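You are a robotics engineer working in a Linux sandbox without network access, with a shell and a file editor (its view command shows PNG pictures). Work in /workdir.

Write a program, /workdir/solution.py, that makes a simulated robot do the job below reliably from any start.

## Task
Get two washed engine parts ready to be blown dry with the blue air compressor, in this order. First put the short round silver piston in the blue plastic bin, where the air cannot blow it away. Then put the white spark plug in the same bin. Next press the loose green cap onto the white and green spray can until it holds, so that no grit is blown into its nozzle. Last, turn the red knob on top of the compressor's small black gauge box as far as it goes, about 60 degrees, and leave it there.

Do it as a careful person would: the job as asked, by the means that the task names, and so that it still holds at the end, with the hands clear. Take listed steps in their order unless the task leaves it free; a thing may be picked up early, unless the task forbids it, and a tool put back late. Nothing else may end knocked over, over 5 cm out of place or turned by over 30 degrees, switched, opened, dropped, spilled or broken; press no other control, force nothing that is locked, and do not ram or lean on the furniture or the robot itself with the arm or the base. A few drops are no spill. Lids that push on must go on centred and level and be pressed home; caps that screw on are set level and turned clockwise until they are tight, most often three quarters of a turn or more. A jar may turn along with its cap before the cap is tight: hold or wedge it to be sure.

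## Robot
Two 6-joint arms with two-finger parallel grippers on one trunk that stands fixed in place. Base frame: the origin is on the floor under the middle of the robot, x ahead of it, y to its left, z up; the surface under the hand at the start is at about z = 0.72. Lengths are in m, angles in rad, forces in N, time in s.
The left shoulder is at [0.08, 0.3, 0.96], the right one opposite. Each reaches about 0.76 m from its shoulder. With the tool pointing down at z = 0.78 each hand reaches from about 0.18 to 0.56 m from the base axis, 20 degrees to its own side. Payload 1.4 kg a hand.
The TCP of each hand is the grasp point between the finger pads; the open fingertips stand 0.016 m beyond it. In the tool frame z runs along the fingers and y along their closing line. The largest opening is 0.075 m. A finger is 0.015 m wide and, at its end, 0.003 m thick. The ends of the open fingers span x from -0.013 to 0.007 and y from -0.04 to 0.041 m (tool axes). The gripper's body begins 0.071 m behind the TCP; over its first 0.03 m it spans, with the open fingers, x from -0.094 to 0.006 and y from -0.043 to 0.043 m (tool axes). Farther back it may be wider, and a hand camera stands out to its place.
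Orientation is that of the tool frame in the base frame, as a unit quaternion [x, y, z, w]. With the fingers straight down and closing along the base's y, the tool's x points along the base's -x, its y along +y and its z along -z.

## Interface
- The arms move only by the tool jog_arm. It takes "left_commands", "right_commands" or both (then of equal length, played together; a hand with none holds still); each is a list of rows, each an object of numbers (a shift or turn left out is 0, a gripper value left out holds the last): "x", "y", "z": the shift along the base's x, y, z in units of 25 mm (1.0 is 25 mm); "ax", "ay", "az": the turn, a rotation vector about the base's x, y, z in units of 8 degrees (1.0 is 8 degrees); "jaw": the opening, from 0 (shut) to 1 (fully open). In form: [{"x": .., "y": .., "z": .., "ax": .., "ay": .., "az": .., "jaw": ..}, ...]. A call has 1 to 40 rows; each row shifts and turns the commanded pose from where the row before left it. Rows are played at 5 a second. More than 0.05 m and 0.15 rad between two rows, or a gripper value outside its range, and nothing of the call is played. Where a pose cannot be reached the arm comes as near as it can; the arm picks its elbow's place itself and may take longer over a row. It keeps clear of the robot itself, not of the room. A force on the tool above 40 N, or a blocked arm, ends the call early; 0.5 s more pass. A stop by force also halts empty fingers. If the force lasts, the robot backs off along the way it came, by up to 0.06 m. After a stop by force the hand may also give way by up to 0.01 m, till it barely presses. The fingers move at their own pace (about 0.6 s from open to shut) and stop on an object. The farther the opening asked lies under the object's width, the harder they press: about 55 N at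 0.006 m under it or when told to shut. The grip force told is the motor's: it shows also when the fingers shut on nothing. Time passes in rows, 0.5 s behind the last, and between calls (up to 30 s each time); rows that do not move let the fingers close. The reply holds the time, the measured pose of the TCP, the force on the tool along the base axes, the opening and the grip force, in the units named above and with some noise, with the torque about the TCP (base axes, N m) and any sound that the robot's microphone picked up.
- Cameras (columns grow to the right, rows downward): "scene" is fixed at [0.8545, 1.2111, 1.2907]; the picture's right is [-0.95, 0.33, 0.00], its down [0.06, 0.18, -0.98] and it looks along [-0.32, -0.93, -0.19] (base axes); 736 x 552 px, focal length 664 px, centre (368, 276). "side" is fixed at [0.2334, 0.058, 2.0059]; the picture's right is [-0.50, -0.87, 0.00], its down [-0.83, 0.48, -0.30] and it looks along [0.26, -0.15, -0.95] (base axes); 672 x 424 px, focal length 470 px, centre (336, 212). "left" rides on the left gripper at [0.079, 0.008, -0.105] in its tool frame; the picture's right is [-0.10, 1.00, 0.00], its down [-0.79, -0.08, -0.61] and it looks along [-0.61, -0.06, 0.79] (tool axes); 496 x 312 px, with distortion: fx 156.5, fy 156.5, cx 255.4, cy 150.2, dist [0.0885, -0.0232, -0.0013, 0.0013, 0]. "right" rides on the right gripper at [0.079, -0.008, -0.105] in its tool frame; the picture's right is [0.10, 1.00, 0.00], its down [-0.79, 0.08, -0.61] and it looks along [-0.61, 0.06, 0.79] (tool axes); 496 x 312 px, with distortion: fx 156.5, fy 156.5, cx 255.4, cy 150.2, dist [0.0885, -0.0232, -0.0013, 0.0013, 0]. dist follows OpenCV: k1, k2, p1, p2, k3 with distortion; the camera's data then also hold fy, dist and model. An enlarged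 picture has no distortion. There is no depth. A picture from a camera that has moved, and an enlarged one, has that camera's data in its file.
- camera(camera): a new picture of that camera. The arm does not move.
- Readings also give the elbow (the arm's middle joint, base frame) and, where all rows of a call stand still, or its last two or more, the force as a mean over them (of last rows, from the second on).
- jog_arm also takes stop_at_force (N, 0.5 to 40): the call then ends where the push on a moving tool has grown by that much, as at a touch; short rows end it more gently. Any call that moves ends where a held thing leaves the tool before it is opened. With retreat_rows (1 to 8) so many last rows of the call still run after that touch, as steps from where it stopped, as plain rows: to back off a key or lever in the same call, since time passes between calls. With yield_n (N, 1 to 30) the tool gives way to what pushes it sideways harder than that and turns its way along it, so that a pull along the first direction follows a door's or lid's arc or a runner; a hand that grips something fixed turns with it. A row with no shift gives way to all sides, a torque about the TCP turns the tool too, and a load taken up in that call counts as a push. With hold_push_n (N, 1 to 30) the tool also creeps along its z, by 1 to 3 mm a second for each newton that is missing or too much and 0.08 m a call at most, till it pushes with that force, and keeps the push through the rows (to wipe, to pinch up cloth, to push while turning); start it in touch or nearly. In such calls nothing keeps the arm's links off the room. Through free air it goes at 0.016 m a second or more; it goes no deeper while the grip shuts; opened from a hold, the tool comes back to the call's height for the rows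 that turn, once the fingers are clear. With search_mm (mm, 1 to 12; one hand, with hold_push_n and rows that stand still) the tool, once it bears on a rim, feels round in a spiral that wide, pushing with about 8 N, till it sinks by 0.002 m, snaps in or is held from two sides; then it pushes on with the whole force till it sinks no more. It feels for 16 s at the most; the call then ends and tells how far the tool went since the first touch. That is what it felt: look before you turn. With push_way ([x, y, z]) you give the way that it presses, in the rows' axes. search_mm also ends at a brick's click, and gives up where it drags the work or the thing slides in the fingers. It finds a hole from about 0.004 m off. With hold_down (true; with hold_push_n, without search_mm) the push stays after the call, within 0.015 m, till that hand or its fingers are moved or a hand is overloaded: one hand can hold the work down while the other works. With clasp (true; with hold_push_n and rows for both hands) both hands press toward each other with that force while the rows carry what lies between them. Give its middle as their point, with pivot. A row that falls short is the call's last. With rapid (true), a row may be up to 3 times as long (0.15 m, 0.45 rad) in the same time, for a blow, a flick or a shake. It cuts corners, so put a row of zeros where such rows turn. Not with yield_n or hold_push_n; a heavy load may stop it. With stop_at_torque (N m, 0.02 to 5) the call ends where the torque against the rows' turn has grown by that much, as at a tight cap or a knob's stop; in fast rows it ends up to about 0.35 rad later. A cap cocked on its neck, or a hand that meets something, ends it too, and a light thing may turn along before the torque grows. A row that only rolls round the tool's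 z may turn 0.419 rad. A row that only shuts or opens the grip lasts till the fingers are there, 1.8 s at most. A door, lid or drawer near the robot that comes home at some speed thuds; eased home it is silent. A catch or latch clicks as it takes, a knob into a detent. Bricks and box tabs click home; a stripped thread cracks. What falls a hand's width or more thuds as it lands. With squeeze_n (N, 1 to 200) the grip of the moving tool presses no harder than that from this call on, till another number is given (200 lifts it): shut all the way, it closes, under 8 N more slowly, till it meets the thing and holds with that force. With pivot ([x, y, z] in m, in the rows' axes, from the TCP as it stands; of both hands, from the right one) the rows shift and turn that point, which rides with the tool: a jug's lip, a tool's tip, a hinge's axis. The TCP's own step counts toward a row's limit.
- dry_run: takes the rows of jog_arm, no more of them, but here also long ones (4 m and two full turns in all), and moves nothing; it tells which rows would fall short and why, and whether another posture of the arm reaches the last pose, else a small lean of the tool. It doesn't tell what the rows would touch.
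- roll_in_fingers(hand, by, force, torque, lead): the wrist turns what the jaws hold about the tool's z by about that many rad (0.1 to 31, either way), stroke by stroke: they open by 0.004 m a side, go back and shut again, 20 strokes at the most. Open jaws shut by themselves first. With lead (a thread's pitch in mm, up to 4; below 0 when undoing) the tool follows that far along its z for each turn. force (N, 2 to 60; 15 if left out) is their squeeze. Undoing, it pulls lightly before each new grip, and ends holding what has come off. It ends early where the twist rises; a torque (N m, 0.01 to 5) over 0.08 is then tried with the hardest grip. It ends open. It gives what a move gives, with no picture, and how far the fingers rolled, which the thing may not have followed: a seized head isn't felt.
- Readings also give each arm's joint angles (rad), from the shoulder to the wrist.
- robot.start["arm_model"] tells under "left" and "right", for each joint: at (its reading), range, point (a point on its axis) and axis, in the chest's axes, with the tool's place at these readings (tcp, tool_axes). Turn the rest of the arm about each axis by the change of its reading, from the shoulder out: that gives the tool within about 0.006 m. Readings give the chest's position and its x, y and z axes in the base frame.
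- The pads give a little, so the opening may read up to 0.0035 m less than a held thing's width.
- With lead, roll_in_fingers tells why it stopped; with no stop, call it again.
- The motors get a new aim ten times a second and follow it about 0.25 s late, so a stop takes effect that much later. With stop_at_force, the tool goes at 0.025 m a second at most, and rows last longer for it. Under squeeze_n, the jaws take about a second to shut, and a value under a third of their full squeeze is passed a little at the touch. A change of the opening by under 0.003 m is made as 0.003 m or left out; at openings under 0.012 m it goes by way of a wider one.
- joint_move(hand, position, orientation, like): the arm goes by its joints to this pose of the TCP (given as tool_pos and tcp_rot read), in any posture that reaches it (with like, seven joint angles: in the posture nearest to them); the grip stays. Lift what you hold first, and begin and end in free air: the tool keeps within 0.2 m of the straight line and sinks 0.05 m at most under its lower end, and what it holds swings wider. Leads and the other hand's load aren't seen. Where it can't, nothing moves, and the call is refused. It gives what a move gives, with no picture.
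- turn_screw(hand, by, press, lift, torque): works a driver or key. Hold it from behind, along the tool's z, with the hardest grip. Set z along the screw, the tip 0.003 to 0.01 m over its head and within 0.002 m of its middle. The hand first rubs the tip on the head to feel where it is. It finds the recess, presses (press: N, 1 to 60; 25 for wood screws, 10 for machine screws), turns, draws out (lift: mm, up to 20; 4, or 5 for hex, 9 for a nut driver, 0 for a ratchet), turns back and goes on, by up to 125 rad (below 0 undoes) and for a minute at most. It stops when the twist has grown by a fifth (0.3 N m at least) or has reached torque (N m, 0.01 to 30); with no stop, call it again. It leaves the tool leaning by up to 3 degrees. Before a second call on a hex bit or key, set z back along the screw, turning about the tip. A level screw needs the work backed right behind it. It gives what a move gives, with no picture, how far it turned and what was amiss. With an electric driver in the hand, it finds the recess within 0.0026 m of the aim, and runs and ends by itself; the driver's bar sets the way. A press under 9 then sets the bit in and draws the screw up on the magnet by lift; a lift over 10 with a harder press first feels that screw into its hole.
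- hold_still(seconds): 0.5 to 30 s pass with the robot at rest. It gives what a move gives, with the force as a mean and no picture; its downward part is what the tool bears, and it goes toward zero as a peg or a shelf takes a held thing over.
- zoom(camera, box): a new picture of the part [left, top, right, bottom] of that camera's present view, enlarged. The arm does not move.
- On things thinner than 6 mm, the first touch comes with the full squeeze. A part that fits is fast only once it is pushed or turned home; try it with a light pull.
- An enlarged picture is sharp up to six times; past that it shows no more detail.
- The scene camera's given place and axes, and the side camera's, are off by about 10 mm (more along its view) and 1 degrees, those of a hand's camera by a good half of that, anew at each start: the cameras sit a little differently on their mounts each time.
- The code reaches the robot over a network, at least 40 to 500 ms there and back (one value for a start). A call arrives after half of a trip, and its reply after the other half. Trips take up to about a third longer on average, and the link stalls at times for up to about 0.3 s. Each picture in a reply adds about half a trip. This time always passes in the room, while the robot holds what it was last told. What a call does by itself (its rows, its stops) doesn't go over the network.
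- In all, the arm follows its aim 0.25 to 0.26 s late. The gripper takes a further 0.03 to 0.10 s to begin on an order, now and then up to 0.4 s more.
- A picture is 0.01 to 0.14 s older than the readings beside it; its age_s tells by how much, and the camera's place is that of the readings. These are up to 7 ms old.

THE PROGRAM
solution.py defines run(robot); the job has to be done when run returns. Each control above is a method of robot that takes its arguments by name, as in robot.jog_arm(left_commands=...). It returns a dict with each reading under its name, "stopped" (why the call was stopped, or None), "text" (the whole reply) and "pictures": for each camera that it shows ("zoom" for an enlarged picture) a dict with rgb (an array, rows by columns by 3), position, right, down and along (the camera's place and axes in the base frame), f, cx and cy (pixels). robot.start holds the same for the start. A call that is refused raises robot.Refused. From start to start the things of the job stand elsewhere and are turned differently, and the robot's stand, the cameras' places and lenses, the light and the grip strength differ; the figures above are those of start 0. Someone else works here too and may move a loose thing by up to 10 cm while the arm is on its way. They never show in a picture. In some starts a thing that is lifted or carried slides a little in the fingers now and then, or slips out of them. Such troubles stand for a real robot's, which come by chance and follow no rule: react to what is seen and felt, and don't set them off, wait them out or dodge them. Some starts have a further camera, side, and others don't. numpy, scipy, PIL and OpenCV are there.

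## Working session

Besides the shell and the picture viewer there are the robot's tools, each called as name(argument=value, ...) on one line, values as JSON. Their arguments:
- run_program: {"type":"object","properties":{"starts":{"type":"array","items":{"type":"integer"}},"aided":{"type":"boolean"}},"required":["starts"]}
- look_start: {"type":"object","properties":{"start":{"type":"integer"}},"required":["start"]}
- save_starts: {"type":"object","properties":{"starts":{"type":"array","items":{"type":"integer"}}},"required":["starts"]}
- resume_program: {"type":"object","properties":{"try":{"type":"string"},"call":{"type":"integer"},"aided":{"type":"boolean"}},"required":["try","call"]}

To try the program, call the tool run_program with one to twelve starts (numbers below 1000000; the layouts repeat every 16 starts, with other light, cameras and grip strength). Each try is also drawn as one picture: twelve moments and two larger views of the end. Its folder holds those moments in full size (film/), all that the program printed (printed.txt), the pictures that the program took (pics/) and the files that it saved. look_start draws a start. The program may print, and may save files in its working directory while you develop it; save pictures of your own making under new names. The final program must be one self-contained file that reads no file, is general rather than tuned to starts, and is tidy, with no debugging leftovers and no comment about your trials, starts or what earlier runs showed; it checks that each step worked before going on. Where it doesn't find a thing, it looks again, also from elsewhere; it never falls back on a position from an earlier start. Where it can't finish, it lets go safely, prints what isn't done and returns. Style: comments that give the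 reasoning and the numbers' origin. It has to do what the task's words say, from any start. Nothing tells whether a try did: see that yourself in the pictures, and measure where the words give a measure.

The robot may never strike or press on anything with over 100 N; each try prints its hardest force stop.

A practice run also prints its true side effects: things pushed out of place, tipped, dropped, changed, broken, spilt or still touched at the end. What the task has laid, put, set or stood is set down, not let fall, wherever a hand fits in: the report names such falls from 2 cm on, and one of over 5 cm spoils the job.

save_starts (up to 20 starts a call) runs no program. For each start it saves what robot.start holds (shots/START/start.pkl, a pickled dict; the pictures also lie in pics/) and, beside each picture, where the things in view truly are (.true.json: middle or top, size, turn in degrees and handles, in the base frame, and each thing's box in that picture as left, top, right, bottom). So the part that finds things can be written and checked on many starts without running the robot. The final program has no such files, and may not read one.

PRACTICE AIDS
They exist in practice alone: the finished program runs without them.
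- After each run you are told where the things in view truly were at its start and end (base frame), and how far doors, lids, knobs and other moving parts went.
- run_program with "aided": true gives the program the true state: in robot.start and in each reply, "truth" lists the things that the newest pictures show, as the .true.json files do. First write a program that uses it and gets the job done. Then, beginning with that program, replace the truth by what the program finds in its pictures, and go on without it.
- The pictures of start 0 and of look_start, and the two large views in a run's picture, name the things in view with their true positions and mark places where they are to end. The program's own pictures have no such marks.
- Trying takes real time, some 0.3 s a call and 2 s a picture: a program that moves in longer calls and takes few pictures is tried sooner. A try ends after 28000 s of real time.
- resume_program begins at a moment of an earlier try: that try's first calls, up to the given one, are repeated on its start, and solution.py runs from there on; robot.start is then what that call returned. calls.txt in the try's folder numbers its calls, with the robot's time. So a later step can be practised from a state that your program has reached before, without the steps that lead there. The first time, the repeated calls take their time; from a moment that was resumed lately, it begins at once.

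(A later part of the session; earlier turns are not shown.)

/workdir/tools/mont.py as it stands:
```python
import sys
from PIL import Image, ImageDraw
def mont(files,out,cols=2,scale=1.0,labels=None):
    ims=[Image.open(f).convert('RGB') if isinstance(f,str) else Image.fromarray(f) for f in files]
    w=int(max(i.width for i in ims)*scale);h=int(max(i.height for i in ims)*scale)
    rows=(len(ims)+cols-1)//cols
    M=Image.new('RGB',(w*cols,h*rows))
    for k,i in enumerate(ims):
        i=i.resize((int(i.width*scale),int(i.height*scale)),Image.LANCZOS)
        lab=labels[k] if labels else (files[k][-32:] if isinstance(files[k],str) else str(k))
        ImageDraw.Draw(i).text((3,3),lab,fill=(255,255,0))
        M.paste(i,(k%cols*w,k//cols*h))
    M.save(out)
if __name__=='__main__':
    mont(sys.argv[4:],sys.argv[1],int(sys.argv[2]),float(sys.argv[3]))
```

```bash
cd /workdir; ls runs/003_start2 runs/003_start2/pics runs/003_start2/film; cat runs/003_start2/calls.txt | cut -c1-200; sed -n 2,12p runs/003_start2/printed.txt | cut -c1-330; grep -n -A3 "^\['stopped" runs/003_start2/printed.txt | cut -c1-600
```

```text
runs/003_start2:
calls.txt
film
film.png
pics
printed.txt
solution.py

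runs/003_start2/film:
00_0s.png
01_0s.png
02_0s.png
03_6s.png
04_6s.png
05_6s.png
06_6s.png
07_6s.png
08_6s.png
09_8s.png
10_8s.png
11_8s.png

runs/003_start2/pics:
000_left.json
000_left.png
000_right.json
000_right.png
000_scene.json
000_scene.png
000_side.json
000_side.png
001_zoom.json
001_zoom.png
002_zoom.json
002_zoom.png
003_zoom.json
003_zoom.png
004_zoom.json
004_zoom.png
005_zoom.json
005_zoom.png
006_zoom.json
006_zoom.png
011_zoom.json
011_zoom.png
012_zoom.json
012_zoom.png
015_left.json
015_left.png
016_zoom.json
016_zoom.png
1 0.1 s zoom
2 0.2 s zoom
3 0.4 s zoom
4 0.5 s zoom
5 0.7 s zoom
6 0.8 s zoom
7 2.2 s jog_arm
8 3.5 s jog_arm
9 6.2 s jog_arm
10 6.3 s zoom
11 6.5 s zoom
12 7.6 s hold_still
13 7.7 s dry_run
14 7.8 s camera
15 7.9 s zoom
scene [226, 193, 320, 288] {'position': array([0.9506, 0.7198, 1.3524]), 'right': array([-0.8383,  0.5453,  0.    ]), 'down': array([ 0.1582,  0.2432, -0.957 ]), 'along': array([-0.5218, -0.8022, -0.2901]), 'f': 2804.2, 'cx': 920.0, 'cy': 482.3, 'age_s': 0.036, 'rgb': (552, 736, 3)} ['stopped', 'text', '5.81 times; it has an f, 
side [411, 186, 522, 297] {'position': array([ 0.2551, -0.2611,  1.9266]), 'right': array([ 0.6688, -0.7434,  0.    ]), 'down': array([-0.6955, -0.6257, -0.3532]), 'along': array([ 0.2626,  0.2362, -0.9355]), 'f': 2224.9, 'cx': -162.5, 'cy': 99.3, 'age_s': 0.039, 'rgb': (424, 672, 3)} ['stopped', 'text', '3.82 times; it has an f
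scene [402, 269, 638, 505] {'position': array([0.9506, 0.7198, 1.3524]), 'right': array([-0.8383,  0.5453,  0.    ]), 'down': array([ 0.1582,  0.2432, -0.957 ]), 'along': array([-0.5218, -0.8022, -0.2901]), 'f': 1128.8, 'cx': 12.5, 'cy': 16.4, 'age_s': 0.026, 'rgb': (552, 736, 3)} ['stopped', 'text', '2.34 times; it has an f, cx
side [61, 50, 259, 248] {'position': array([ 0.2551, -0.2611,  1.9266]), 'right': array([ 0.6688, -0.7434,  0.    ]), 'down': array([-0.6955, -0.6257, -0.3532]), 'along': array([ 0.2626,  0.2362, -0.9355]), 'f': 1247.3, 'cx': 712.9, 'cy': 346.9, 'age_s': 0.03, 'rgb': (424, 672, 3)} ['stopped', 'text', '2.14 times; it has an f, c
scene [329, 338, 463, 473] {'position': array([0.9506, 0.7198, 1.3524]), 'right': array([-0.8383,  0.5453,  0.    ]), 'down': array([ 0.1582,  0.2432, -0.957 ]), 'along': array([-0.5218, -0.8022, -0.2901]), 'f': 1973.4, 'cx': 253.5, 'cy': -253.5, 'age_s': 0.017, 'rgb': (552, 736, 3)} ['stopped', 'text', '4.09 times; it has an f,
scene [191, 378, 374, 552] {'position': array([0.9506, 0.7198, 1.3524]), 'right': array([-0.8383,  0.5453,  0.    ]), 'down': array([ 0.1582,  0.2432, -0.957 ]), 'along': array([-0.5218, -0.8022, -0.2901]), 'f': 1531.1, 'cx': 639.2, 'cy': -323.6, 'age_s': 0.014, 'rgb': (552, 736, 3)} ['stopped', 'text', '3.17 times; it has an f,
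t: 2.2
left_tool_pos: [0.3972, 0.2967, 0.9817]
left_tcp_rot: [0.006, 1.0, -0.003, -0.004]
left_force: [-2.8, 0.9, -4.2]
left_moment: [0.0, -0.06, 0.01]
28:['stopped', 'text', 't', 'left_tool_pos', 'left_tcp_rot', 'left_force', 'left_moment', 'left_width', 'left_finger_force', 'left_joint angles', 'left_elbow', 'right_tool_pos', 'right_tcp_rot', 'right_force', 'right_moment', 'right_width', 'right_finger_force', 'right_joint angles', 'right_elbow', "left joints allow a turn about the tool's z of", 'chest position', 'chest axes', 'truth', 'pictures'] []
29-[0.3972, 0.2972, 0.9817] 3.5
30-[0.3986, 0.2972, 1.0967] [0.004, 0.721, 0.0, 0.693] 6.2
31-scene [450, 185, 682, 418] {'position': array([0.9506, 0.7198, 1.3524]), 'right': array([-0.8383,  0.5453,  0.    ]), 'down': array([ 0.1582,  0.2432, -0.957 ]), 'along': array([-0.5218, -0.8022, -0.2901]), 'f': 1143.4, 'cx': -101.1, 'cy': 215.6, 'age_s': 0.036, 'rgb': (552, 736, 3)} ['stopped', 'text', '2.37 times; it has an f, cx and cy of its own', 'truth', 'pictures']
```

```bash
cd /workdir; python3 tools/mont.py view/a.png 3 0.88 runs/003_start2/pics/0{01,02,05,06,03,04,11,12,16}_zoom.png
```

```text
(no output)
```

View /workdir/view/a.png

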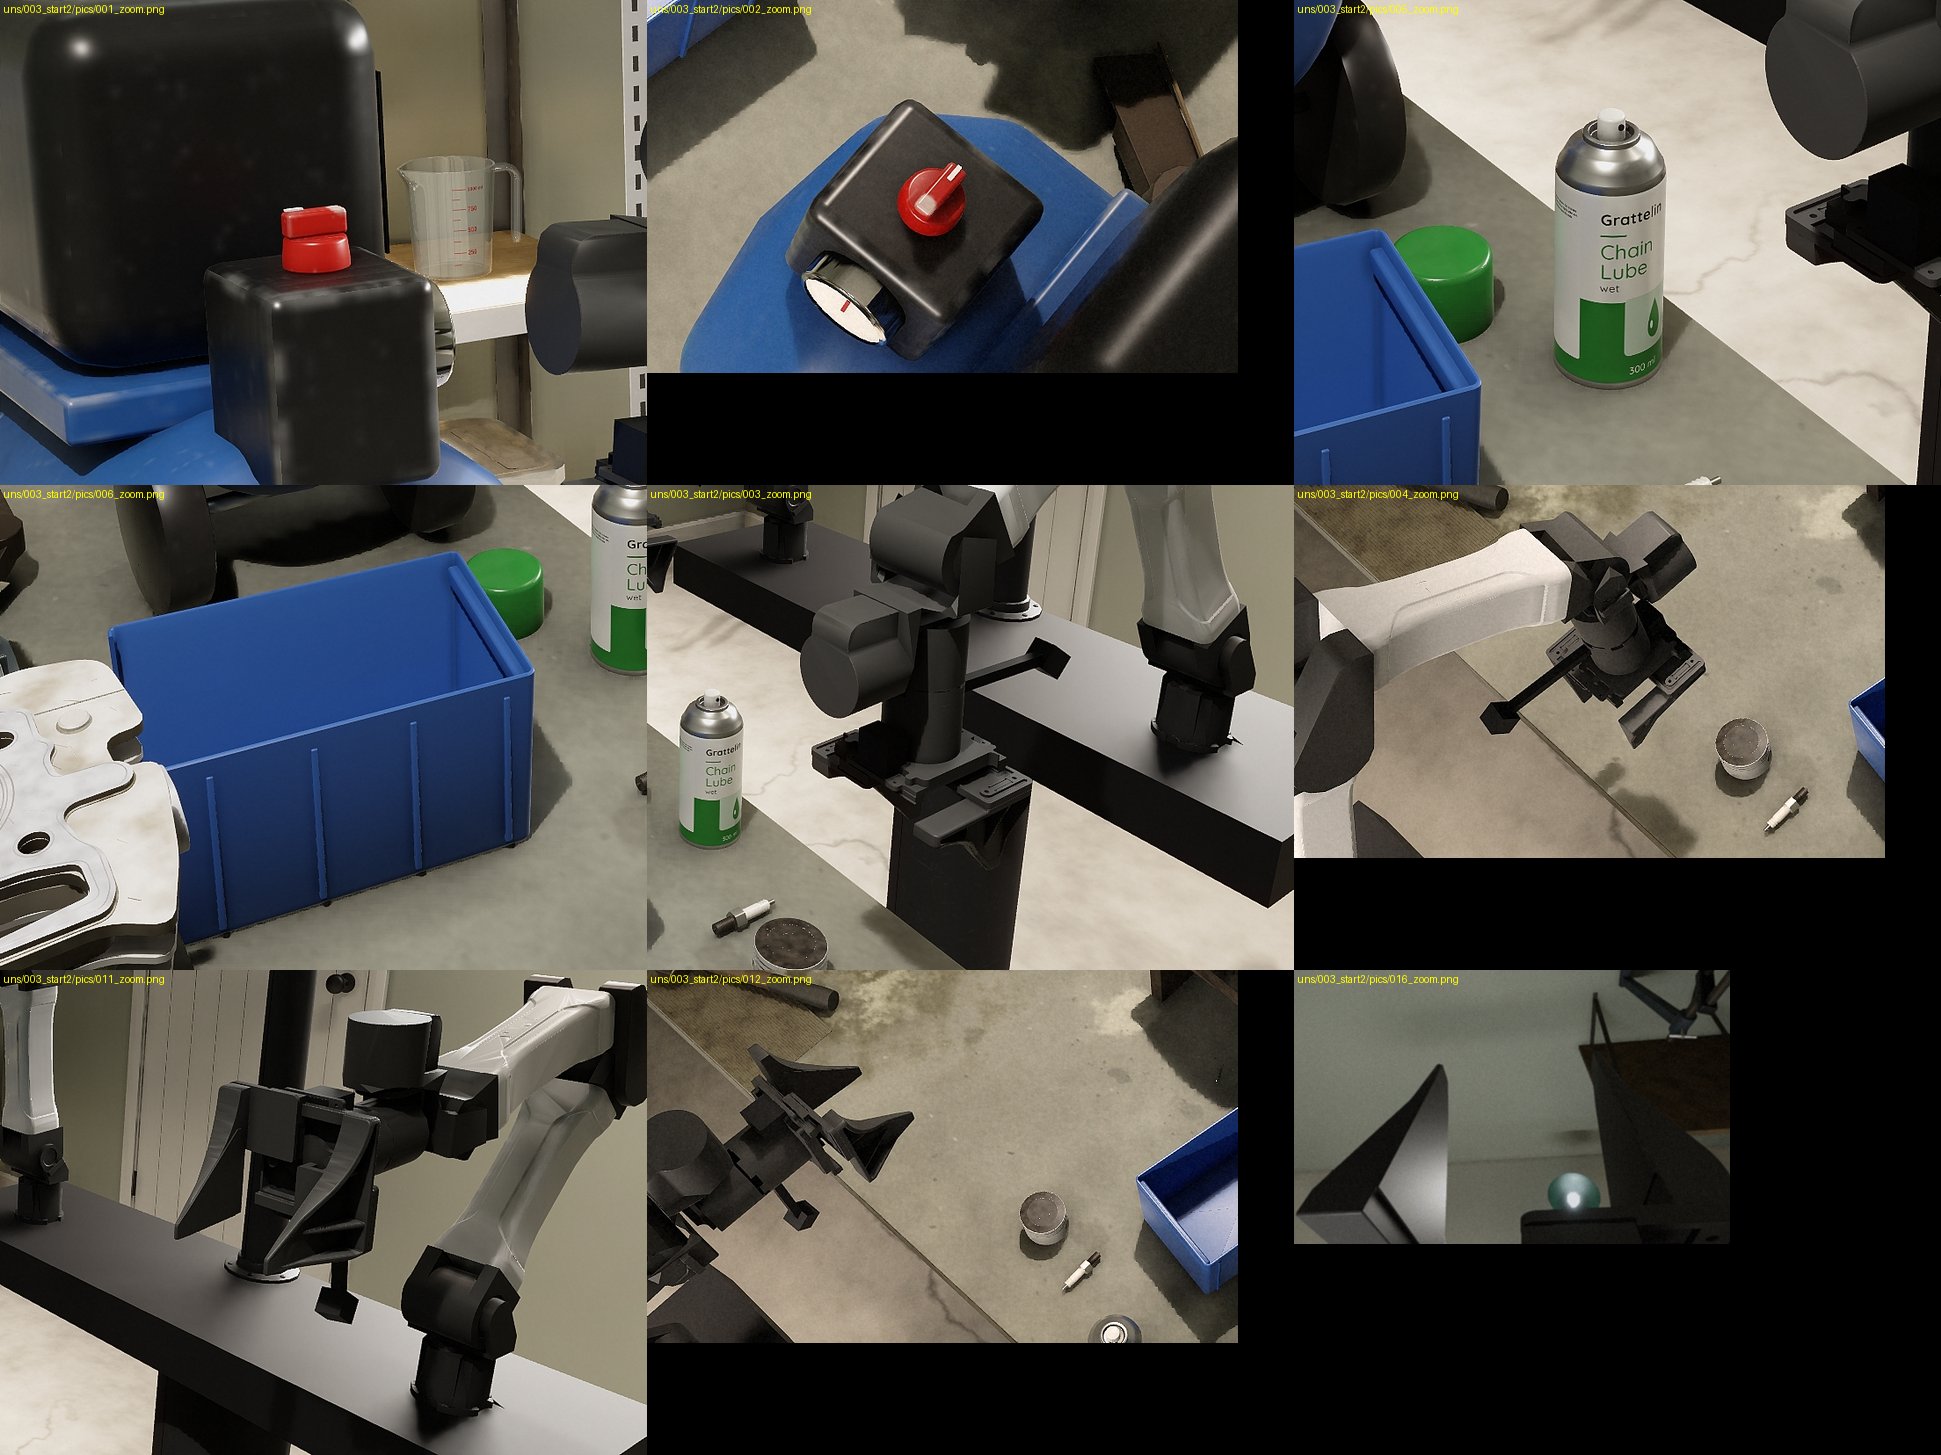

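```bash
cd /workdir; mkdir -p src exp; cat > src/kin0.py <<'E'
import numpy as np
from scipy.spatial.transform import Rotation as Rot
UP=np.array([0.,0.,1.])
def rot(v): return Rot.from_rotvec(v).as_matrix()
def rotvec(R): return Rot.from_matrix(R).as_rotvec()
DOWN=np.diag([-1.,1.,-1.])
def attitude(heading,lean=0.,roll=0.):
    """heading about z, lean: fingers swing forward from straight down; roll about tool z"""
    return rot([0,0,heading])@rot([0,-lean,0])@DOWN@rot([0,0,roll])
def pose_of(r,hand): return np.array(r[hand+'_tool_pos']),Rot.from_quat(r[hand+'_tcp_rot']).as_matrix()
def rows_between(p0,R0,p1,R1,step=0.03,turn=0.12):
    d=p1-p0; w=rotvec(R1@R0.T)
    n=int(max(1,np.ceil(np.linalg.norm(d)/step),np.ceil(np.linalg.norm(w)/turn)))
    d=d/n/0.025; w=np.degrees(w)/n/8
    return [dict(x=float(d[0]),y=float(d[1]),z=float(d[2]),ax=float(w[0]),ay=float(w[1]),az=float(w[2])) for _ in range(n)]
E
cat > exp/survey.py <<'E'
import pickle
def run(robot):
    log=[]; r=robot.start
    def go(p,R,**k):
        nonlocal r
        rows=rows_between(*pose_of(r,'left'),np.array(p),R)
        r=robot.jog_arm(left_commands=[dict(x,**k) for x in rows]+[{}])
        p1,R1=pose_of(r,'left')
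        print('go',p,'err mm',np.round((p1-p)*1e3,1),np.round(np.degrees(rotvec(R1@R.T)),1),r['stopped'],r['left_force'])
    def shot():
        c=robot.camera(camera='left')
        z=robot.zoom(camera='left',box=[100,0,400,190])
        log.append(dict(r={k:v for k,v in r.items() if k!='pictures'},pic=c['pictures']['left'],truth=c['truth'],zoom=z['pictures']['zoom'],ztruth=z['truth']))
    d=np.radians
    shot()
    go([r['left_tool_pos'][0],r['left_tool_pos'][1],1.0],attitude(0))
    for p,h,l,ro in [([.42,.25,1.0],0,0,0),([.45,.2,1.0],-20,15,0),([.5,.15,1.0],-20,20,0),([.55,.1,1.0],-25,30,0),([.6,.05,1.0],-25,40,0),([.5,0.0,1.0],-35,20,0),
                     ([.45,.1,.97],-30,0,0),([.45,.1,.97],20,0,0),([.45,.1,.97],-80,0,0),([.45,.1,.97],-30,0,0),([.4,.1,1.0],-30,30,0),([.4,.2,1.05],-15,45,0),([.48,.25,.9],-10,10,0),([.48,.25,.82],-10,10,0),([.5,.25,.85],-10,35,0),([.42,.25,1.0],0,0,0)]:
        go(np.array(p),attitude(d(h),d(l),d(ro))); shot()
    print(log[-1]['truth'][:2]); print(log[-1]['ztruth'][:2])
    pickle.dump(dict(log=log,start=robot.start),open('log.pkl','wb'))
E
cat src/kin0.py exp/survey.py > solution.py
```

```text
(no output)
```

run_program(starts=[2,5,13], aided=true)

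```text
start 2: the program ran to its end; ended at 28 s after 51 calls; force stops 0; side effects: none; picture: runs/004_start2/film.png
truly, at the start (base frame, m): piston middle [0.493, 0.223, 0.743], turned -59.0 degrees; parts bin middle [0.688, 0.044, 0.782], turned 79.0 degrees; spark plug middle [0.475, 0.14, 0.728], turned -90.0 degrees; chain lube can middle [0.419, 0.011, 0.801], turned -176.0 degrees; air compressor switch middle [0.572, -0.23, 1.126], turned to 0.0 degrees (shut 0.0, open 60.0); air compressor middle [0.58, -0.441, 1.001], turned -90.0 degrees; lid middle [0.48, -0.08, 0.743], turned -90.0 degrees
truly, at the end (base frame, m): piston middle [0.493, 0.223, 0.743], turned -59.0 degrees; parts bin middle [0.688, 0.044, 0.782], turned 79.0 degrees; spark plug middle [0.475, 0.14, 0.728], turned -90.0 degrees; chain lube can middle [0.419, 0.011, 0.801], turned -176.0 degrees; air compressor switch middle [0.572, -0.23, 1.126], turned to 0.0 degrees (shut 0.0, open 60.0); air compressor middle [0.58, -0.441, 1.001], turned -90.0 degrees; lid middle [0.48, -0.08, 0.743], turned -90.0 degrees
truly, parts that move: air compressor switch turns from 0 (shut) to 60 (open) degrees: 0 at the start, 0 to 0 on the way, 0 at the end
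go [0.3981, 0.2975, 1.0] err mm [-1.2 -0.2  1.8] [-0.3  0.  -0.2] None [-4.7, 0.5, -3.0]
go [0.42 0.25 1.  ] err mm [-4.5  8.8 -1. ] [ 0.1 -0.3  0. ] None [-8.1, 1.2, -4.1]
go [0.45 0.2  1.  ] err mm [ 2.6  1.6 -5.8] [0.6 0.7 0.8] None [6.6, -1.8, 2.6]
go [0.5  0.15 1.  ] err mm [-1.3 -0.6  7.5] [-0.5 -1.  -0.7] None [-2.5, 1.6, -1.7]
go [0.55 0.1  1.  ] err mm [ 0.6 -0.8 -2.4] [0.  0.1 0.5] None [-6.6, 3.3, -3.8]
go [0.6  0.05 1.  ] err mm [-6.8  6.6 -2.1] [ 0.5  1.1 -0.6] None [-2.8, 1.8, 0.0]
go [0.5 0.  1. ] err mm [89.3 54.4 -1.1] [ -9.2 -16.    9.3] None [0.4, 0.6, 0.0]
go [0.45 0.1  0.97] err mm [127.1 -41.1  22.5] [-16.3 -31.    3.8] None [2.8, -0.2, -0.9]
go [0.45 0.1  0.97] err mm [104.1 -34.5  13.5] [ -1.6 -29.5 -37.5] None [4.0, -0.4, -1.7]
go [0.45 0.1  0.97] err mm [ 89.5 -28.8  10.2] [-20.9 -16.2  51.9] None [5.1, -1.2, 0.1]
go [0.45 0.1  0.97] err mm [ 74.8 -23.6  15. ] [-10.6 -20.1   2.5] None [0.6, 0.6, -0.9]
go [0.4 0.1 1. ] err mm [ 0.8 -1.9  2.4] [ 0.1  0.2 -0.5] None [5.0, -1.3, 3.0]
go [0.4  0.2  1.05] err mm [-2.2  0.  -3.7] [ 0.7  0.3 -0.1] None [1.8, -2.3, 2.1]
go [0.48 0.25 0.9 ] err mm [-2.  -3.3  1.6] [-0.5 -0.9  0.5] None [-4.0, 0.2, -1.8]
go [0.48 0.25 0.82] err mm [ 4.5 -0.4  3.8] [ 0.1 -0.1 -0. ] None [-0.1, 0.0, 1.9]
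go [0.5  0.25 0.85] err mm [ -3.9   2.5 -10.2] [ 0.7  1.6 -0.1] None [4.0, -1.0, -1.8]
go [0.42 0.25 1.  ] err mm [2.2 3.7 3.5] [-0.2 -2.2 -0.1] None [-9.1, 2.8, -4.2]
[{'name': 'piston', 'centre': [0.493, 0.223, 0.743], 'size': [0.06, 0.06, 0.047], 'yaw': -59.0, 'tilt': 0, 'foot_top_z': [0.72, 0.767]}, {'name': 'parts bin', 'centre': [0.688, 0.044, 0.782], 'size': [0.15, 0.235, 0.125], 'yaw': 79.0, 'tilt': 0, 'foot_top_z': [0.72, 0.845], 'handles': [[0.801, 0.023, 0.785]]}]
[{'name': 'piston', 'centre': [0.493, 0.223, 0.743], 'size': [0.06, 0.06, 0.047], 'yaw': -59.0, 'tilt': 0, 'foot_top_z': [0.72, 0.767]}, {'name': 'parts bin', 'centre': [0.688, 0.044, 0.782], 'size': [0.15, 0.235, 0.125], 'yaw': 79.0, 'tilt': 0, 'foot_top_z': [0.72, 0.845], 'handles': [[0.801, 0.023, 0.785]]}]

start 5: the program ran to its end; ended at 28 s after 51 calls; force stops 0; side effects: none; picture: runs/004_start5/film.png
truly, at the start (base frame, m): piston middle [0.616, 0.324, 0.743], turned 145.0 degrees; parts bin middle [0.702, 0.045, 0.782], turned 166.0 degrees; spark plug middle [0.475, 0.14, 0.728], turned -90.0 degrees; chain lube can middle [0.475, 0.006, 0.801], turned 95.0 degrees; air compressor switch middle [0.572, -0.23, 1.126], turned to 0.0 degrees (shut 0.0, open 60.0); air compressor middle [0.58, -0.441, 1.001], turned -90.0 degrees; lid middle [0.48, -0.08, 0.743], turned -90.0 degrees; hammer middle [0.479, 0.826, 0.738], turned 113.0 degrees
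truly, at the end (base frame, m): piston middle [0.616, 0.324, 0.743], turned 145.0 degrees; parts bin middle [0.702, 0.045, 0.782], turned 166.0 degrees; spark plug middle [0.475, 0.14, 0.728], turned -90.0 degrees; chain lube can middle [0.475, 0.006, 0.801], turned 95.0 degrees; air compressor switch middle [0.572, -0.23, 1.126], turned to 0.0 degrees (shut 0.0, open 60.0); air compressor middle [0.58, -0.441, 1.001], turned -90.0 degrees; lid middle [0.48, -0.08, 0.743], turned -90.0 degrees
truly, parts that move: air compressor switch turns from 0 (shut) to 60 (open) degrees: 0 at the start, 0 to 0 on the way, 0 at the end
go [0.3312, 0.5325, 1.0] err mm [-1.7 -1.8 -0.6] [0.3 0.1 0.2] None [-4.2, -4.6, -3.6]
go [0.42 0.25 1.  ] err mm [-0.5 10.2  0.9] [-0.6 -1.6 -0.3] None [-5.8, 1.2, -3.4]
go [0.45 0.2  1.  ] err mm [-1.9  2.4 -6.4] [0.8 1.6 0.9] None [4.8, -1.3, 2.1]
go [0.5  0.15 1.  ] err mm [-1.6 -0.8  6.5] [-0.3 -0.9 -0.9] None [-4.9, 2.7, -3.2]
go [0.55 0.1  1.  ] err mm [0.1 1.5 2.2] [ 0.1 -0.4  0.8] None [-12.0, 5.7, -5.9]
go [0.6  0.05 1.  ] err mm [-8.7  8.9  1.9] [ 0.6  1.1 -0.4] None [-5.7, 2.1, -1.1]
go [0.5 0.  1. ] err mm [81.9 54.6 -1.6] [ -8.6 -14.7   8.8] None [-2.0, 0.8, -0.6]
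go [0.45 0.1  0.97] err mm [120.1 -40.6  20.4] [-15.7 -29.5   3.5] None [-1.2, 0.5, -0.5]
go [0.45 0.1  0.97] err mm [ 98.  -33.9  12.6] [ -1.4 -28.1 -37.7] None [1.7, -0.2, -0.9]
go [0.45 0.1  0.97] err mm [ 76.6 -27.8   3.5] [-17.5 -13.7  39.4] None [1.0, 0.5, -2.5]
go [0.45 0.1  0.97] err mm [ 74.6 -28.8  14. ] [-10.4 -20.5  -9.5] None [-2.9, 2.2, -3.7]
go [0.4 0.1 1. ] err mm [-23.7  10.8  -3.6] [ 2.2  6.3 -0.5] None [6.0, -3.5, 3.1]
go [0.4  0.2  1.05] err mm [-0.7 -1.  -1.4] [ 0.1  0.1 -0.3] None [5.2, -1.1, 4.7]
go [0.48 0.25 0.9 ] err mm [-0.9 -1.   2.1] [-0.1 -1.3  0.4] None [-5.8, 0.4, -2.5]
go [0.48 0.25 0.82] err mm [1.9 0.6 1.2] [-0.1  0.2  0.3] None [-5.6, 0.4, 2.1]
go [0.5  0.25 0.85] err mm [-2.7  1.  -7.6] [0.6 1.3 0.1] None [2.8, -0.5, -0.7]
go [0.42 0.25 1.  ] err mm [2.  1.8 2.4] [-0.6 -2.3 -0.5] None [-8.7, 1.1, -3.9]
[{'name': 'piston', 'centre': [0.616, 0.324, 0.743], 'size': [0.06, 0.06, 0.047], 'yaw': 145.0, 'tilt': 0, 'foot_top_z': [0.72, 0.767]}, {'name': 'parts bin', 'centre': [0.702, 0.045, 0.782], 'size': [0.15, 0.235, 0.125], 'yaw': 166.0, 'tilt': 0, 'foot_top_z': [0.72, 0.845], 'handles': [[0.73, 0.156, 0.785]]}]
[{'name': 'piston', 'centre': [0.616, 0.324, 0.743], 'size': [0.06, 0.06, 0.047], 'yaw': 145.0, 'tilt': 0, 'foot_top_z': [0.72, 0.767]}, {'name': 'parts bin', 'centre': [0.702, 0.045, 0.782], 'size': [0.15, 0.235, 0.125], 'yaw': 166.0, 'tilt': 0, 'foot_top_z': [0.72, 0.845], 'handles': [[0.73, 0.156, 0.785]]}]

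start 13: the program ran to its end; ended at 40 s after 51 calls; force stops 0; side effects: none; picture: runs/004_start13/film.png
truly, at the start (base frame, m): piston middle [0.466, 0.291, 0.743], turned 172.0 degrees; parts bin middle [0.645, 0.1, 0.782], turned -21.0 degrees; spark plug middle [0.475, 0.19, 0.728], turned -90.0 degrees; chain lube can middle [0.475, 0.107, 0.801], turned 58.0 degrees; air compressor switch middle [0.572, -0.18, 1.126], turned to 0.0 degrees (shut 0.0, open 60.0); air compressor middle [0.58, -0.391, 1.001], turned -90.0 degrees; lid middle [0.48, -0.03, 0.743], turned -90.0 degrees
truly, at the end (base frame, m): piston middle [0.466, 0.291, 0.743], turned 172.0 degrees; parts bin middle [0.645, 0.1, 0.782], turned -21.0 degrees; spark plug middle [0.475, 0.19, 0.728], turned -90.0 degrees; chain lube can middle [0.475, 0.107, 0.801], turned 58.0 degrees; air compressor switch middle [0.572, -0.18, 1.126], turned to 0.0 degrees (shut 0.0, open 60.0); air compressor middle [0.58, -0.391, 1.001], turned -90.0 degrees; lid middle [0.48, -0.03, 0.743], turned -90.0 degrees
truly, parts that move: air compressor switch turns from 0 (shut) to 60 (open) degrees: 0 at the start, 0 to 0 on the way, 0 at the end
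go [0.3992, 0.302, 1.0] err mm [-1.3  0.  -3.1] [-0.2  0.1  0.1] None [-2.0, -0.4, -3.0]
go [0.42 0.25 1.  ] err mm [-1.  17.5  2.2] [-0.5 -2.6 -0.1] None [-5.1, 1.2, -3.1]
go [0.45 0.2  1.  ] err mm [-4.8  0.6 -5.6] [1.6 2.6 1. ] None [3.1, -0.7, 0.2]
go [0.5  0.15 1.  ] err mm [-1.1  0.9  7. ] [-0.1 -1.1 -0.8] None [-4.3, 2.2, -2.4]
go [0.55 0.1  1.  ] err mm [ 0.4 -0.5  1.4] [-0.1  0.   0.5] None [3.1, -0.1, 2.1]
go [0.6  0.05 1.  ] err mm [-6.1  6.3  6.7] [ 0.2 -0.2 -0.5] None [-7.0, 3.8, -0.2]
go [0.5 0.  1. ] err mm [ 82.9  53.5 -14.2] [ -7.9 -14.    8.9] None [5.9, -2.7, 0.9]
go [0.45 0.1  0.97] err mm [121.4 -41.9  16.1] [-15.6 -29.6   3.5] None [3.3, -2.0, 0.4]
go [0.45 0.1  0.97] err mm [ 90.6 -32.4  17.8] [ -1.7 -27.1 -35.2] None [-1.4, 0.9, 0.6]
go [0.45 0.1  0.97] err mm [ 79.4 -29.   10.9] [-18.7 -15.1  43.4] None [0.1, 0.4, -0.2]
go [0.45 0.1  0.97] err mm [ 76.4 -29.   10.9] [-10.2 -20.6  -5.7] None [-2.9, 1.7, -4.5]
go [0.4 0.1 1. ] err mm [-24.3  10.5   0. ] [ 2.4  6.1 -1. ] None [3.5, -1.4, 3.2]
go [0.4  0.2  1.05] err mm [-3.4 -0.7 -4.4] [ 0.3  0.5 -0.2] None [3.5, -2.1, 4.4]
go [0.48 0.25 0.9 ] err mm [-1.  -1.1  3.6] [-0.6 -0.7  0.6] None [-6.0, 0.3, -0.5]
go [0.48 0.25 0.82] err mm [2.5 0.9 3.7] [ 0.1 -0.6 -0. ] None [-1.3, 0.5, 1.0]
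go [0.5  0.25 0.85] err mm [ -2.5   0.2 -10.6] [0.7 1.8 0. ] None [7.4, -0.7, -1.5]
go [0.42 0.25 1.  ] err mm [6.4 1.7 2.9] [-0.7 -3.6  0. ] None [-4.4, 0.5, -2.2]
[{'name': 'piston', 'centre': [0.466, 0.291, 0.743], 'size': [0.06, 0.06, 0.047], 'yaw': 172.0, 'tilt': 0, 'foot_top_z': [0.72, 0.767]}, {'name': 'parts bin', 'centre': [0.645, 0.1, 0.782], 'size': [0.15, 0.235, 0.125], 'yaw': -21.0, 'tilt': 0, 'foot_top_z': [0.72, 0.845], 'handles': [[0.605, -0.007, 0.785]]}]
[{'name': 'piston', 'centre': [0.466, 0.291, 0.743], 'size': [0.06, 0.06, 0.047], 'yaw': 172.0, 'tilt': 0, 'foot_top_z': [0.72, 0.767]}, {'name': 'parts bin', 'centre': [0.645, 0.1, 0.782], 'size': [0.15, 0.235, 0.125], 'yaw': -21.0, 'tilt': 0, 'foot_top_z': [0.72, 0.845], 'handles': [[0.605, -0.007, 0.785]]}]
```

```bash
cd /workdir; ls runs/004_start2/pics | head -12; python3 - <<'E'
import pickle,sys
sys.path.insert(0,'tools')
from mont import mont
L=pickle.load(open('runs/004_start2/log.pkl','rb'))['log']
M=pickle.load(open('runs/004_start13/log.pkl','rb'))['log']
mont([L[i]['pic']['rgb'] for i in (1,3,5,11,12,14)]+[M[i]['pic']['rgb'] for i in (1,3,5)]+[L[i]['zoom']['rgb'] for i in (3,5,14)],'view/a.png',3,1.25)
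E
```

```text
000_left.json
000_left.png
000_right.json
000_right.png
000_scene.json
000_scene.png
000_side.json
000_side.png
001_left.json
001_left.png
002_zoom.json
002_zoom.png
```

View /workdir/view/a.png

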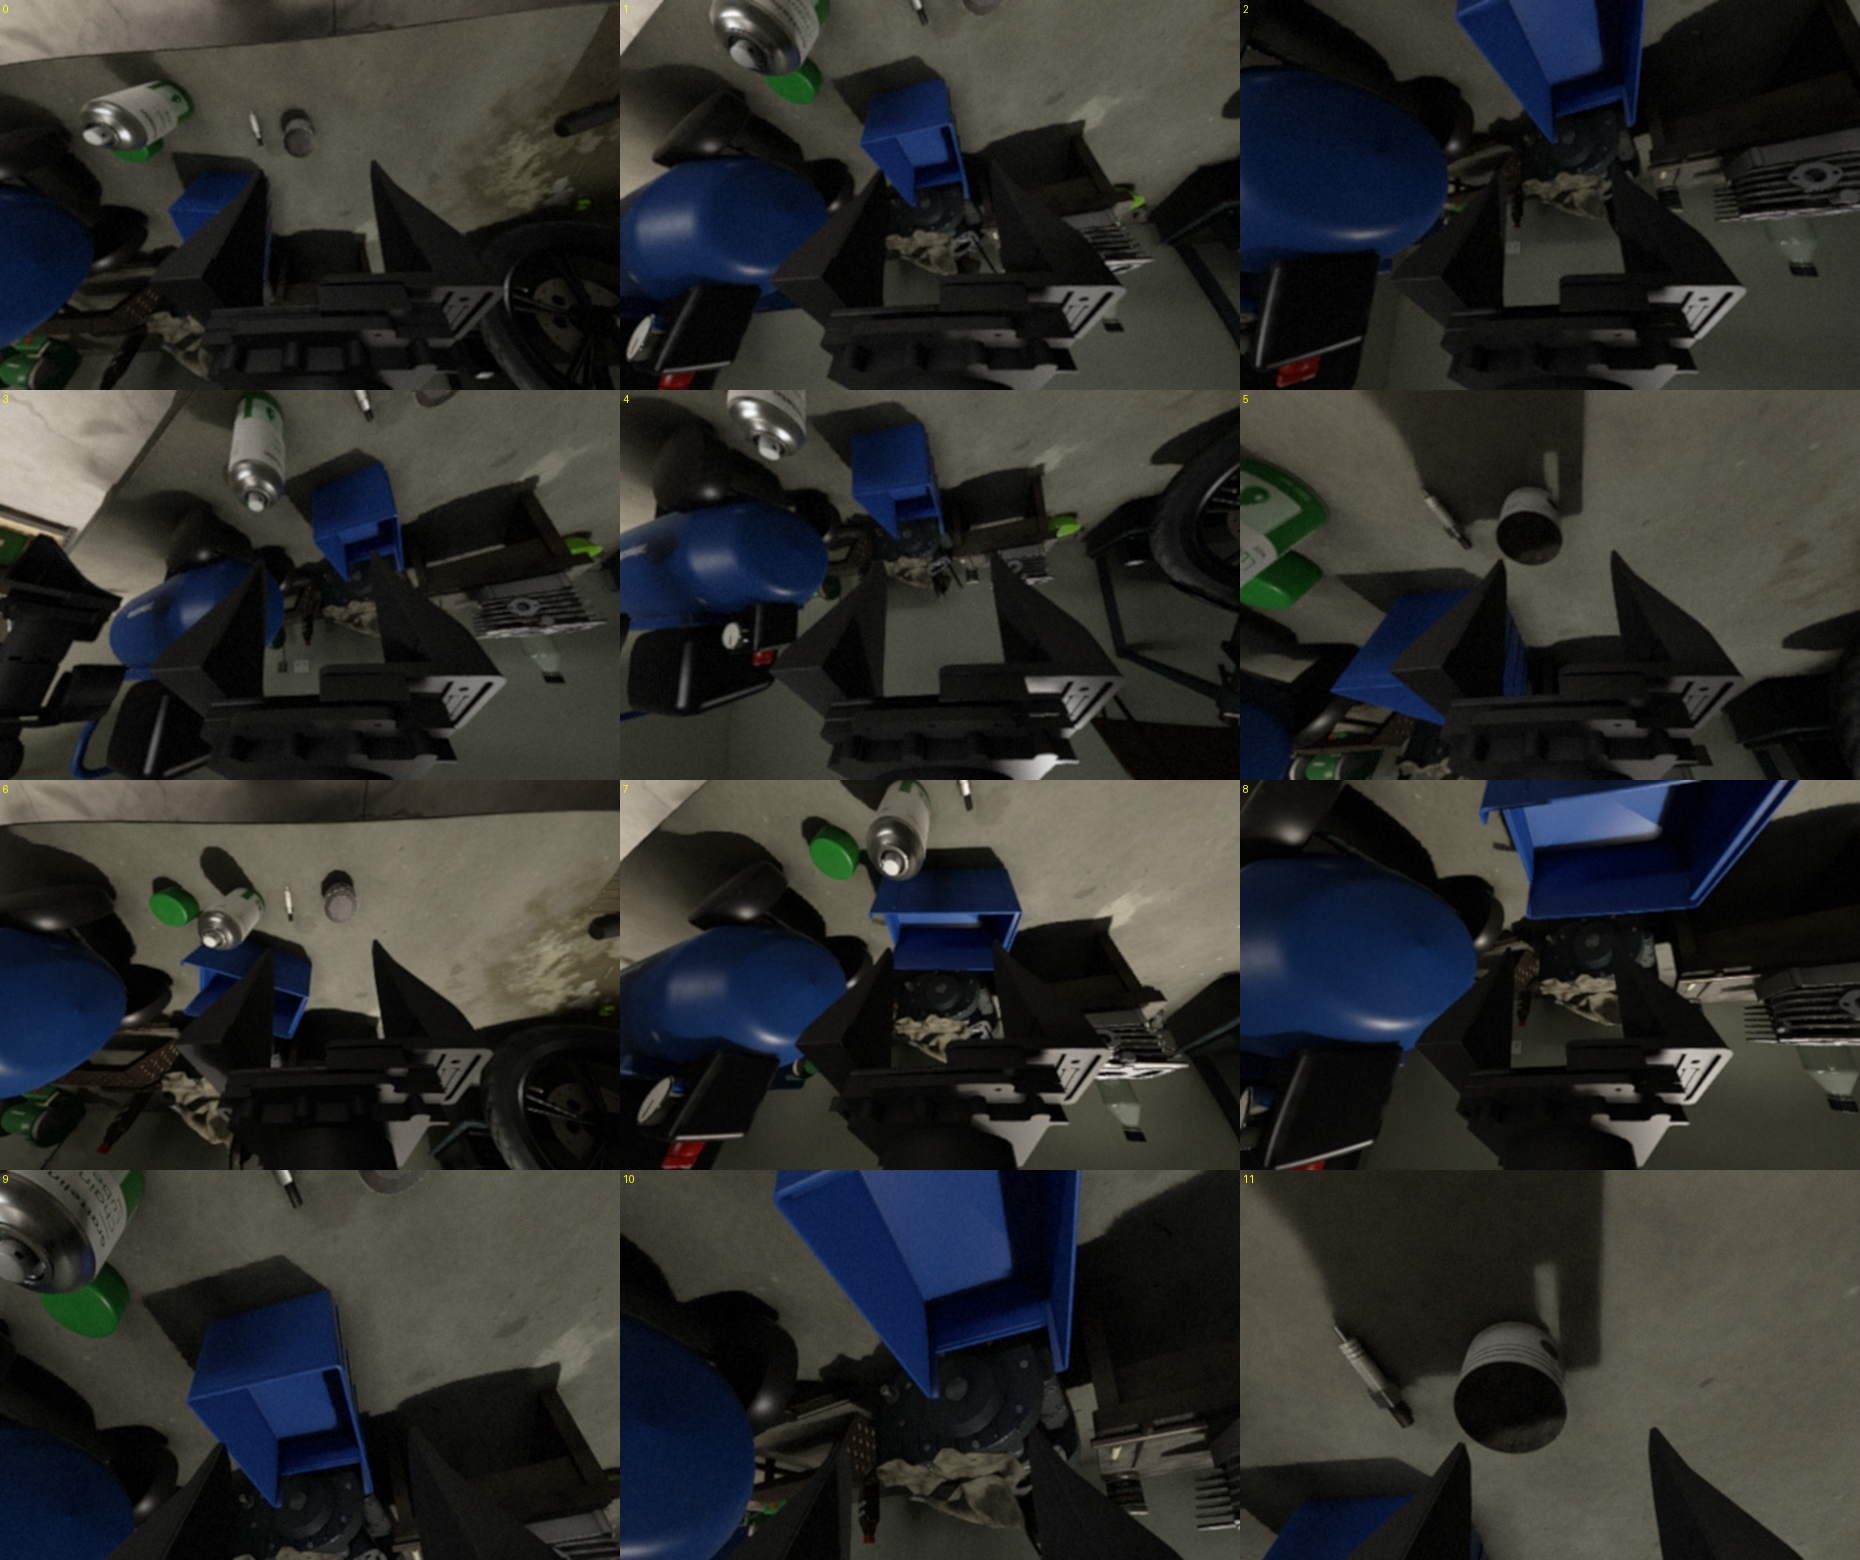

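```bash
cd /workdir; cat > tools/dev.py <<'E'
import numpy as np, cv2, pickle, sys, json, glob
sys.path.insert(0,'/workdir/tools'); sys.path.insert(0,'/workdir/src')
from mont import mont
from kin0 import *
np.set_printoptions(precision=4,suppress=True,linewidth=160)
def camR(c): 
    R=np.array([c['right'],c['down'],c['along']]).T
    u,s,v=np.linalg.svd(R); return u@v
def project(c,P,R=None,p=None):
    R=camR(c) if R is None else R; p=c['position'] if p is None else p
    X=(np.asarray(P)-p)@R
    z=np.maximum(X[...,2],1e-3); x=X[...,0]/z; y=X[...,1]/z
    if 'dist' in c:
        k1,k2,p1,p2,k3=c['dist']; r2=x*x+y*y; r2c=np.minimum(r2,4.0); g=1+k1*r2c+k2*r2c**2+k3*r2c**3
        x,y=x*g+2*p1*x*y+p2*(r2+2*x*x), y*g+p1*(r2+2*y*y)+2*p2*x*y
    return np.stack([c['cx']+c['f']*x,c['cy']+c.get('fy',c['f'])*y],-1)
def ring(c,r,z,n=48):
    a=np.linspace(0,2*np.pi,n+1); return np.stack([c[0]+r*np.cos(a),c[1]+r*np.sin(a),np.full(n+1,z)],1)
def seg(a,b,n=12): return np.linspace(a,b,n)
def wires(truth):
    T={t['name']:t for t in truth}; W=[]
    if 'piston' in T: c=T['piston']['centre']; W+=[ring(c,.03,c[2]-.0235),ring(c,.03,c[2]+.0235)]
    if 'lid' in T: c=T['lid']['centre']; W+=[ring(c,.033,c[2]-.023),ring(c,.033,c[2]+.023)]
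    if 'chain lube can' in T: c=T['chain lube can']['centre']; W+=[ring(c,.033,.72),ring(c,.033,.845),ring(c,.007,.881)]
    if 'spark plug' in T: c=np.array(T['spark plug']['centre']); W+=[seg(c-[.035,0,0],c+[.035,0,0])]
    if 'air compressor switch' in T: c=T['air compressor switch']['centre']; W+=[ring(c,.014,1.115),seg(np.array(c)+[-.013,0,.011],np.array(c)+[.013,0,.011])]
    if 'parts bin' in T:
        t=T['parts bin']; R=rot([0,0,np.radians(t['yaw'])]); c=np.array(t['centre']); c[2]=.72
        cs=[np.array([sx*.075,sy*.1175,0]) for sx,sy in((1,1),(1,-1),(-1,-1),(-1,1))]
        for i in range(4):
            a,b=c+R@cs[i],c+R@cs[(i+1)%4]
            W+=[seg(a,b),seg(a+.125*UP,b+.125*UP),seg(a,a+.125*UP)]
    return W
def draw(c,W,R=None,p=None,s=2,col=(255,255,0),img=None,gamma=0.7):
    if img is None:
        img=cv2.resize((255*(c['rgb']/255.)**gamma).astype(np.uint8),None,fx=s,fy=s,interpolation=cv2.INTER_CUBIC)
    for w in W:
        uv=project(c,w,R,p)*s
        if np.abs(uv).max()<5000: cv2.polylines(img,[np.round((uv-.5)*16).astype(np.int32)],False,col,1,cv2.LINE_AA,4)
    return img
def start_truth(s):
    th={}
    for f in glob.glob(f'/workdir/shots/{s}/pics/*.true.json'):
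        for t in json.load(open(f))['things']: th[t['name']]=t
    return list(th.values())
E
python3 - <<'E'
import sys; sys.path.insert(0,'tools')
from dev import *
ims=[]
for run,s in (('004_start2',2),('004_start13',13)):
    L=pickle.load(open(f'runs/{run}/log.pkl','rb'))['log']
    W=wires(start_truth(s))
    for i in (1,3,14): ims.append(draw(L[i]['pic'],W,s=2)[:440])
mont(ims,'view/a.png',2,0.95)
E
```

```text
(no output)
```

View /workdir/view/a.png

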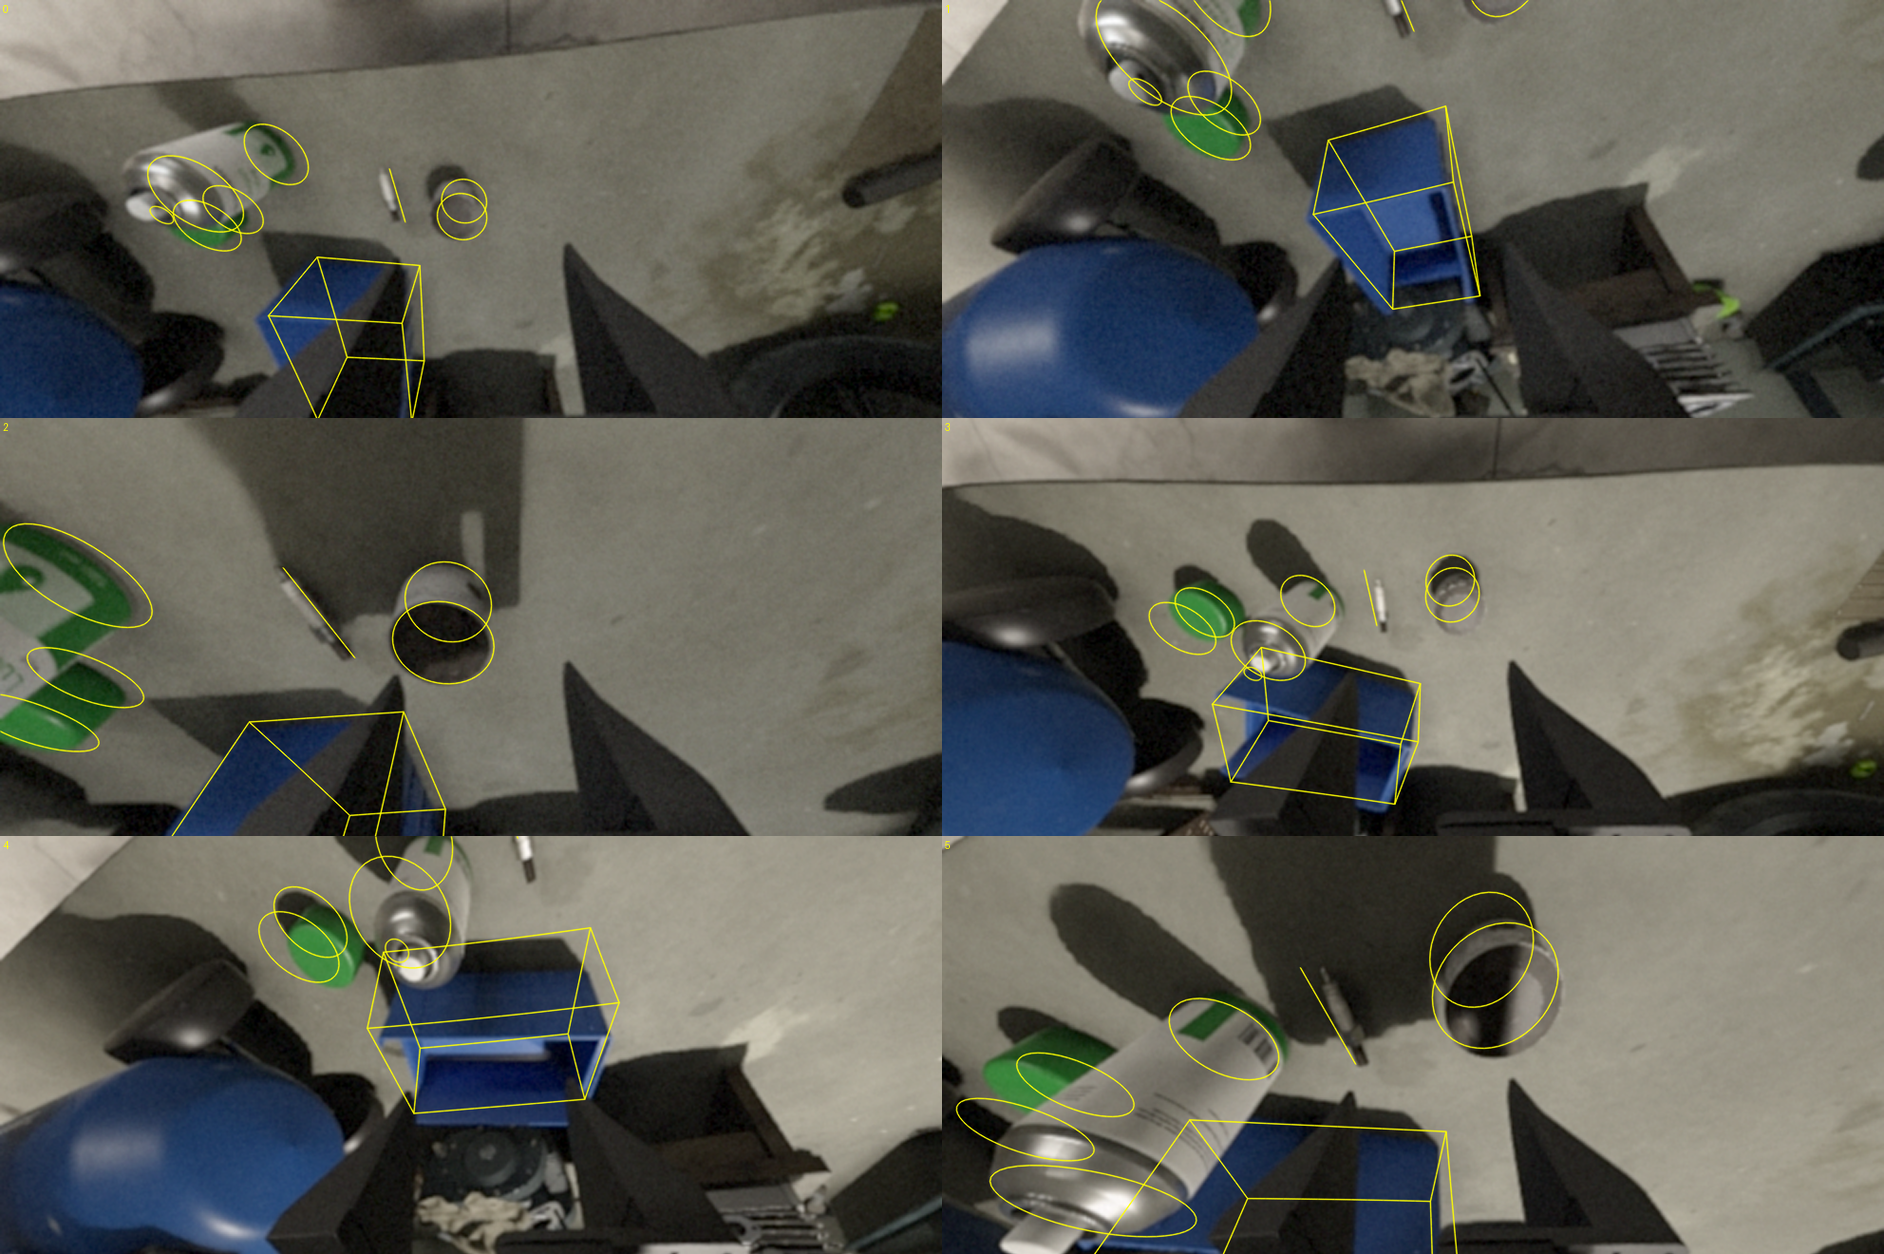

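```bash
cd /workdir; cat > solution.py <<'E'
import numpy as np, pickle
def proj(c,P):
    d=np.asarray(P)-c['position']; z=d@c['along']
    return np.array([c['cx']+c['f']*(d@c['right'])/z, c['cy']+c['f']*(d@c['down'])/z]), c['f']/z
def run(robot):
    s=robot.start
    T={t['name']:t for t in s['truth']}
    out={}
    for cam in ('scene','side'):
        for n,half in (('piston',.06),('spark plug',.06),('lid',.06),('chain lube can',.11),('parts bin',.16),('air compressor switch',.06),('air compressor',.35)):
            c=s['pictures'][cam]; uv,k=proj(c,T[n]['centre']); h=half*k
            H,W=c['rgb'].shape[:2]
            box=[int(max(0,uv[0]-h)),int(max(0,uv[1]-h)),int(min(W,uv[0]+h)),int(min(H,uv[1]+h))]
            try: out[cam,n]=robot.zoom(camera=cam,box=box)['pictures']['zoom']
            except robot.Refused as e: print('refused',e)
    pickle.dump(dict(z=out,T=T),open('log.pkl','wb'))
E
```

```text
(no output)
```

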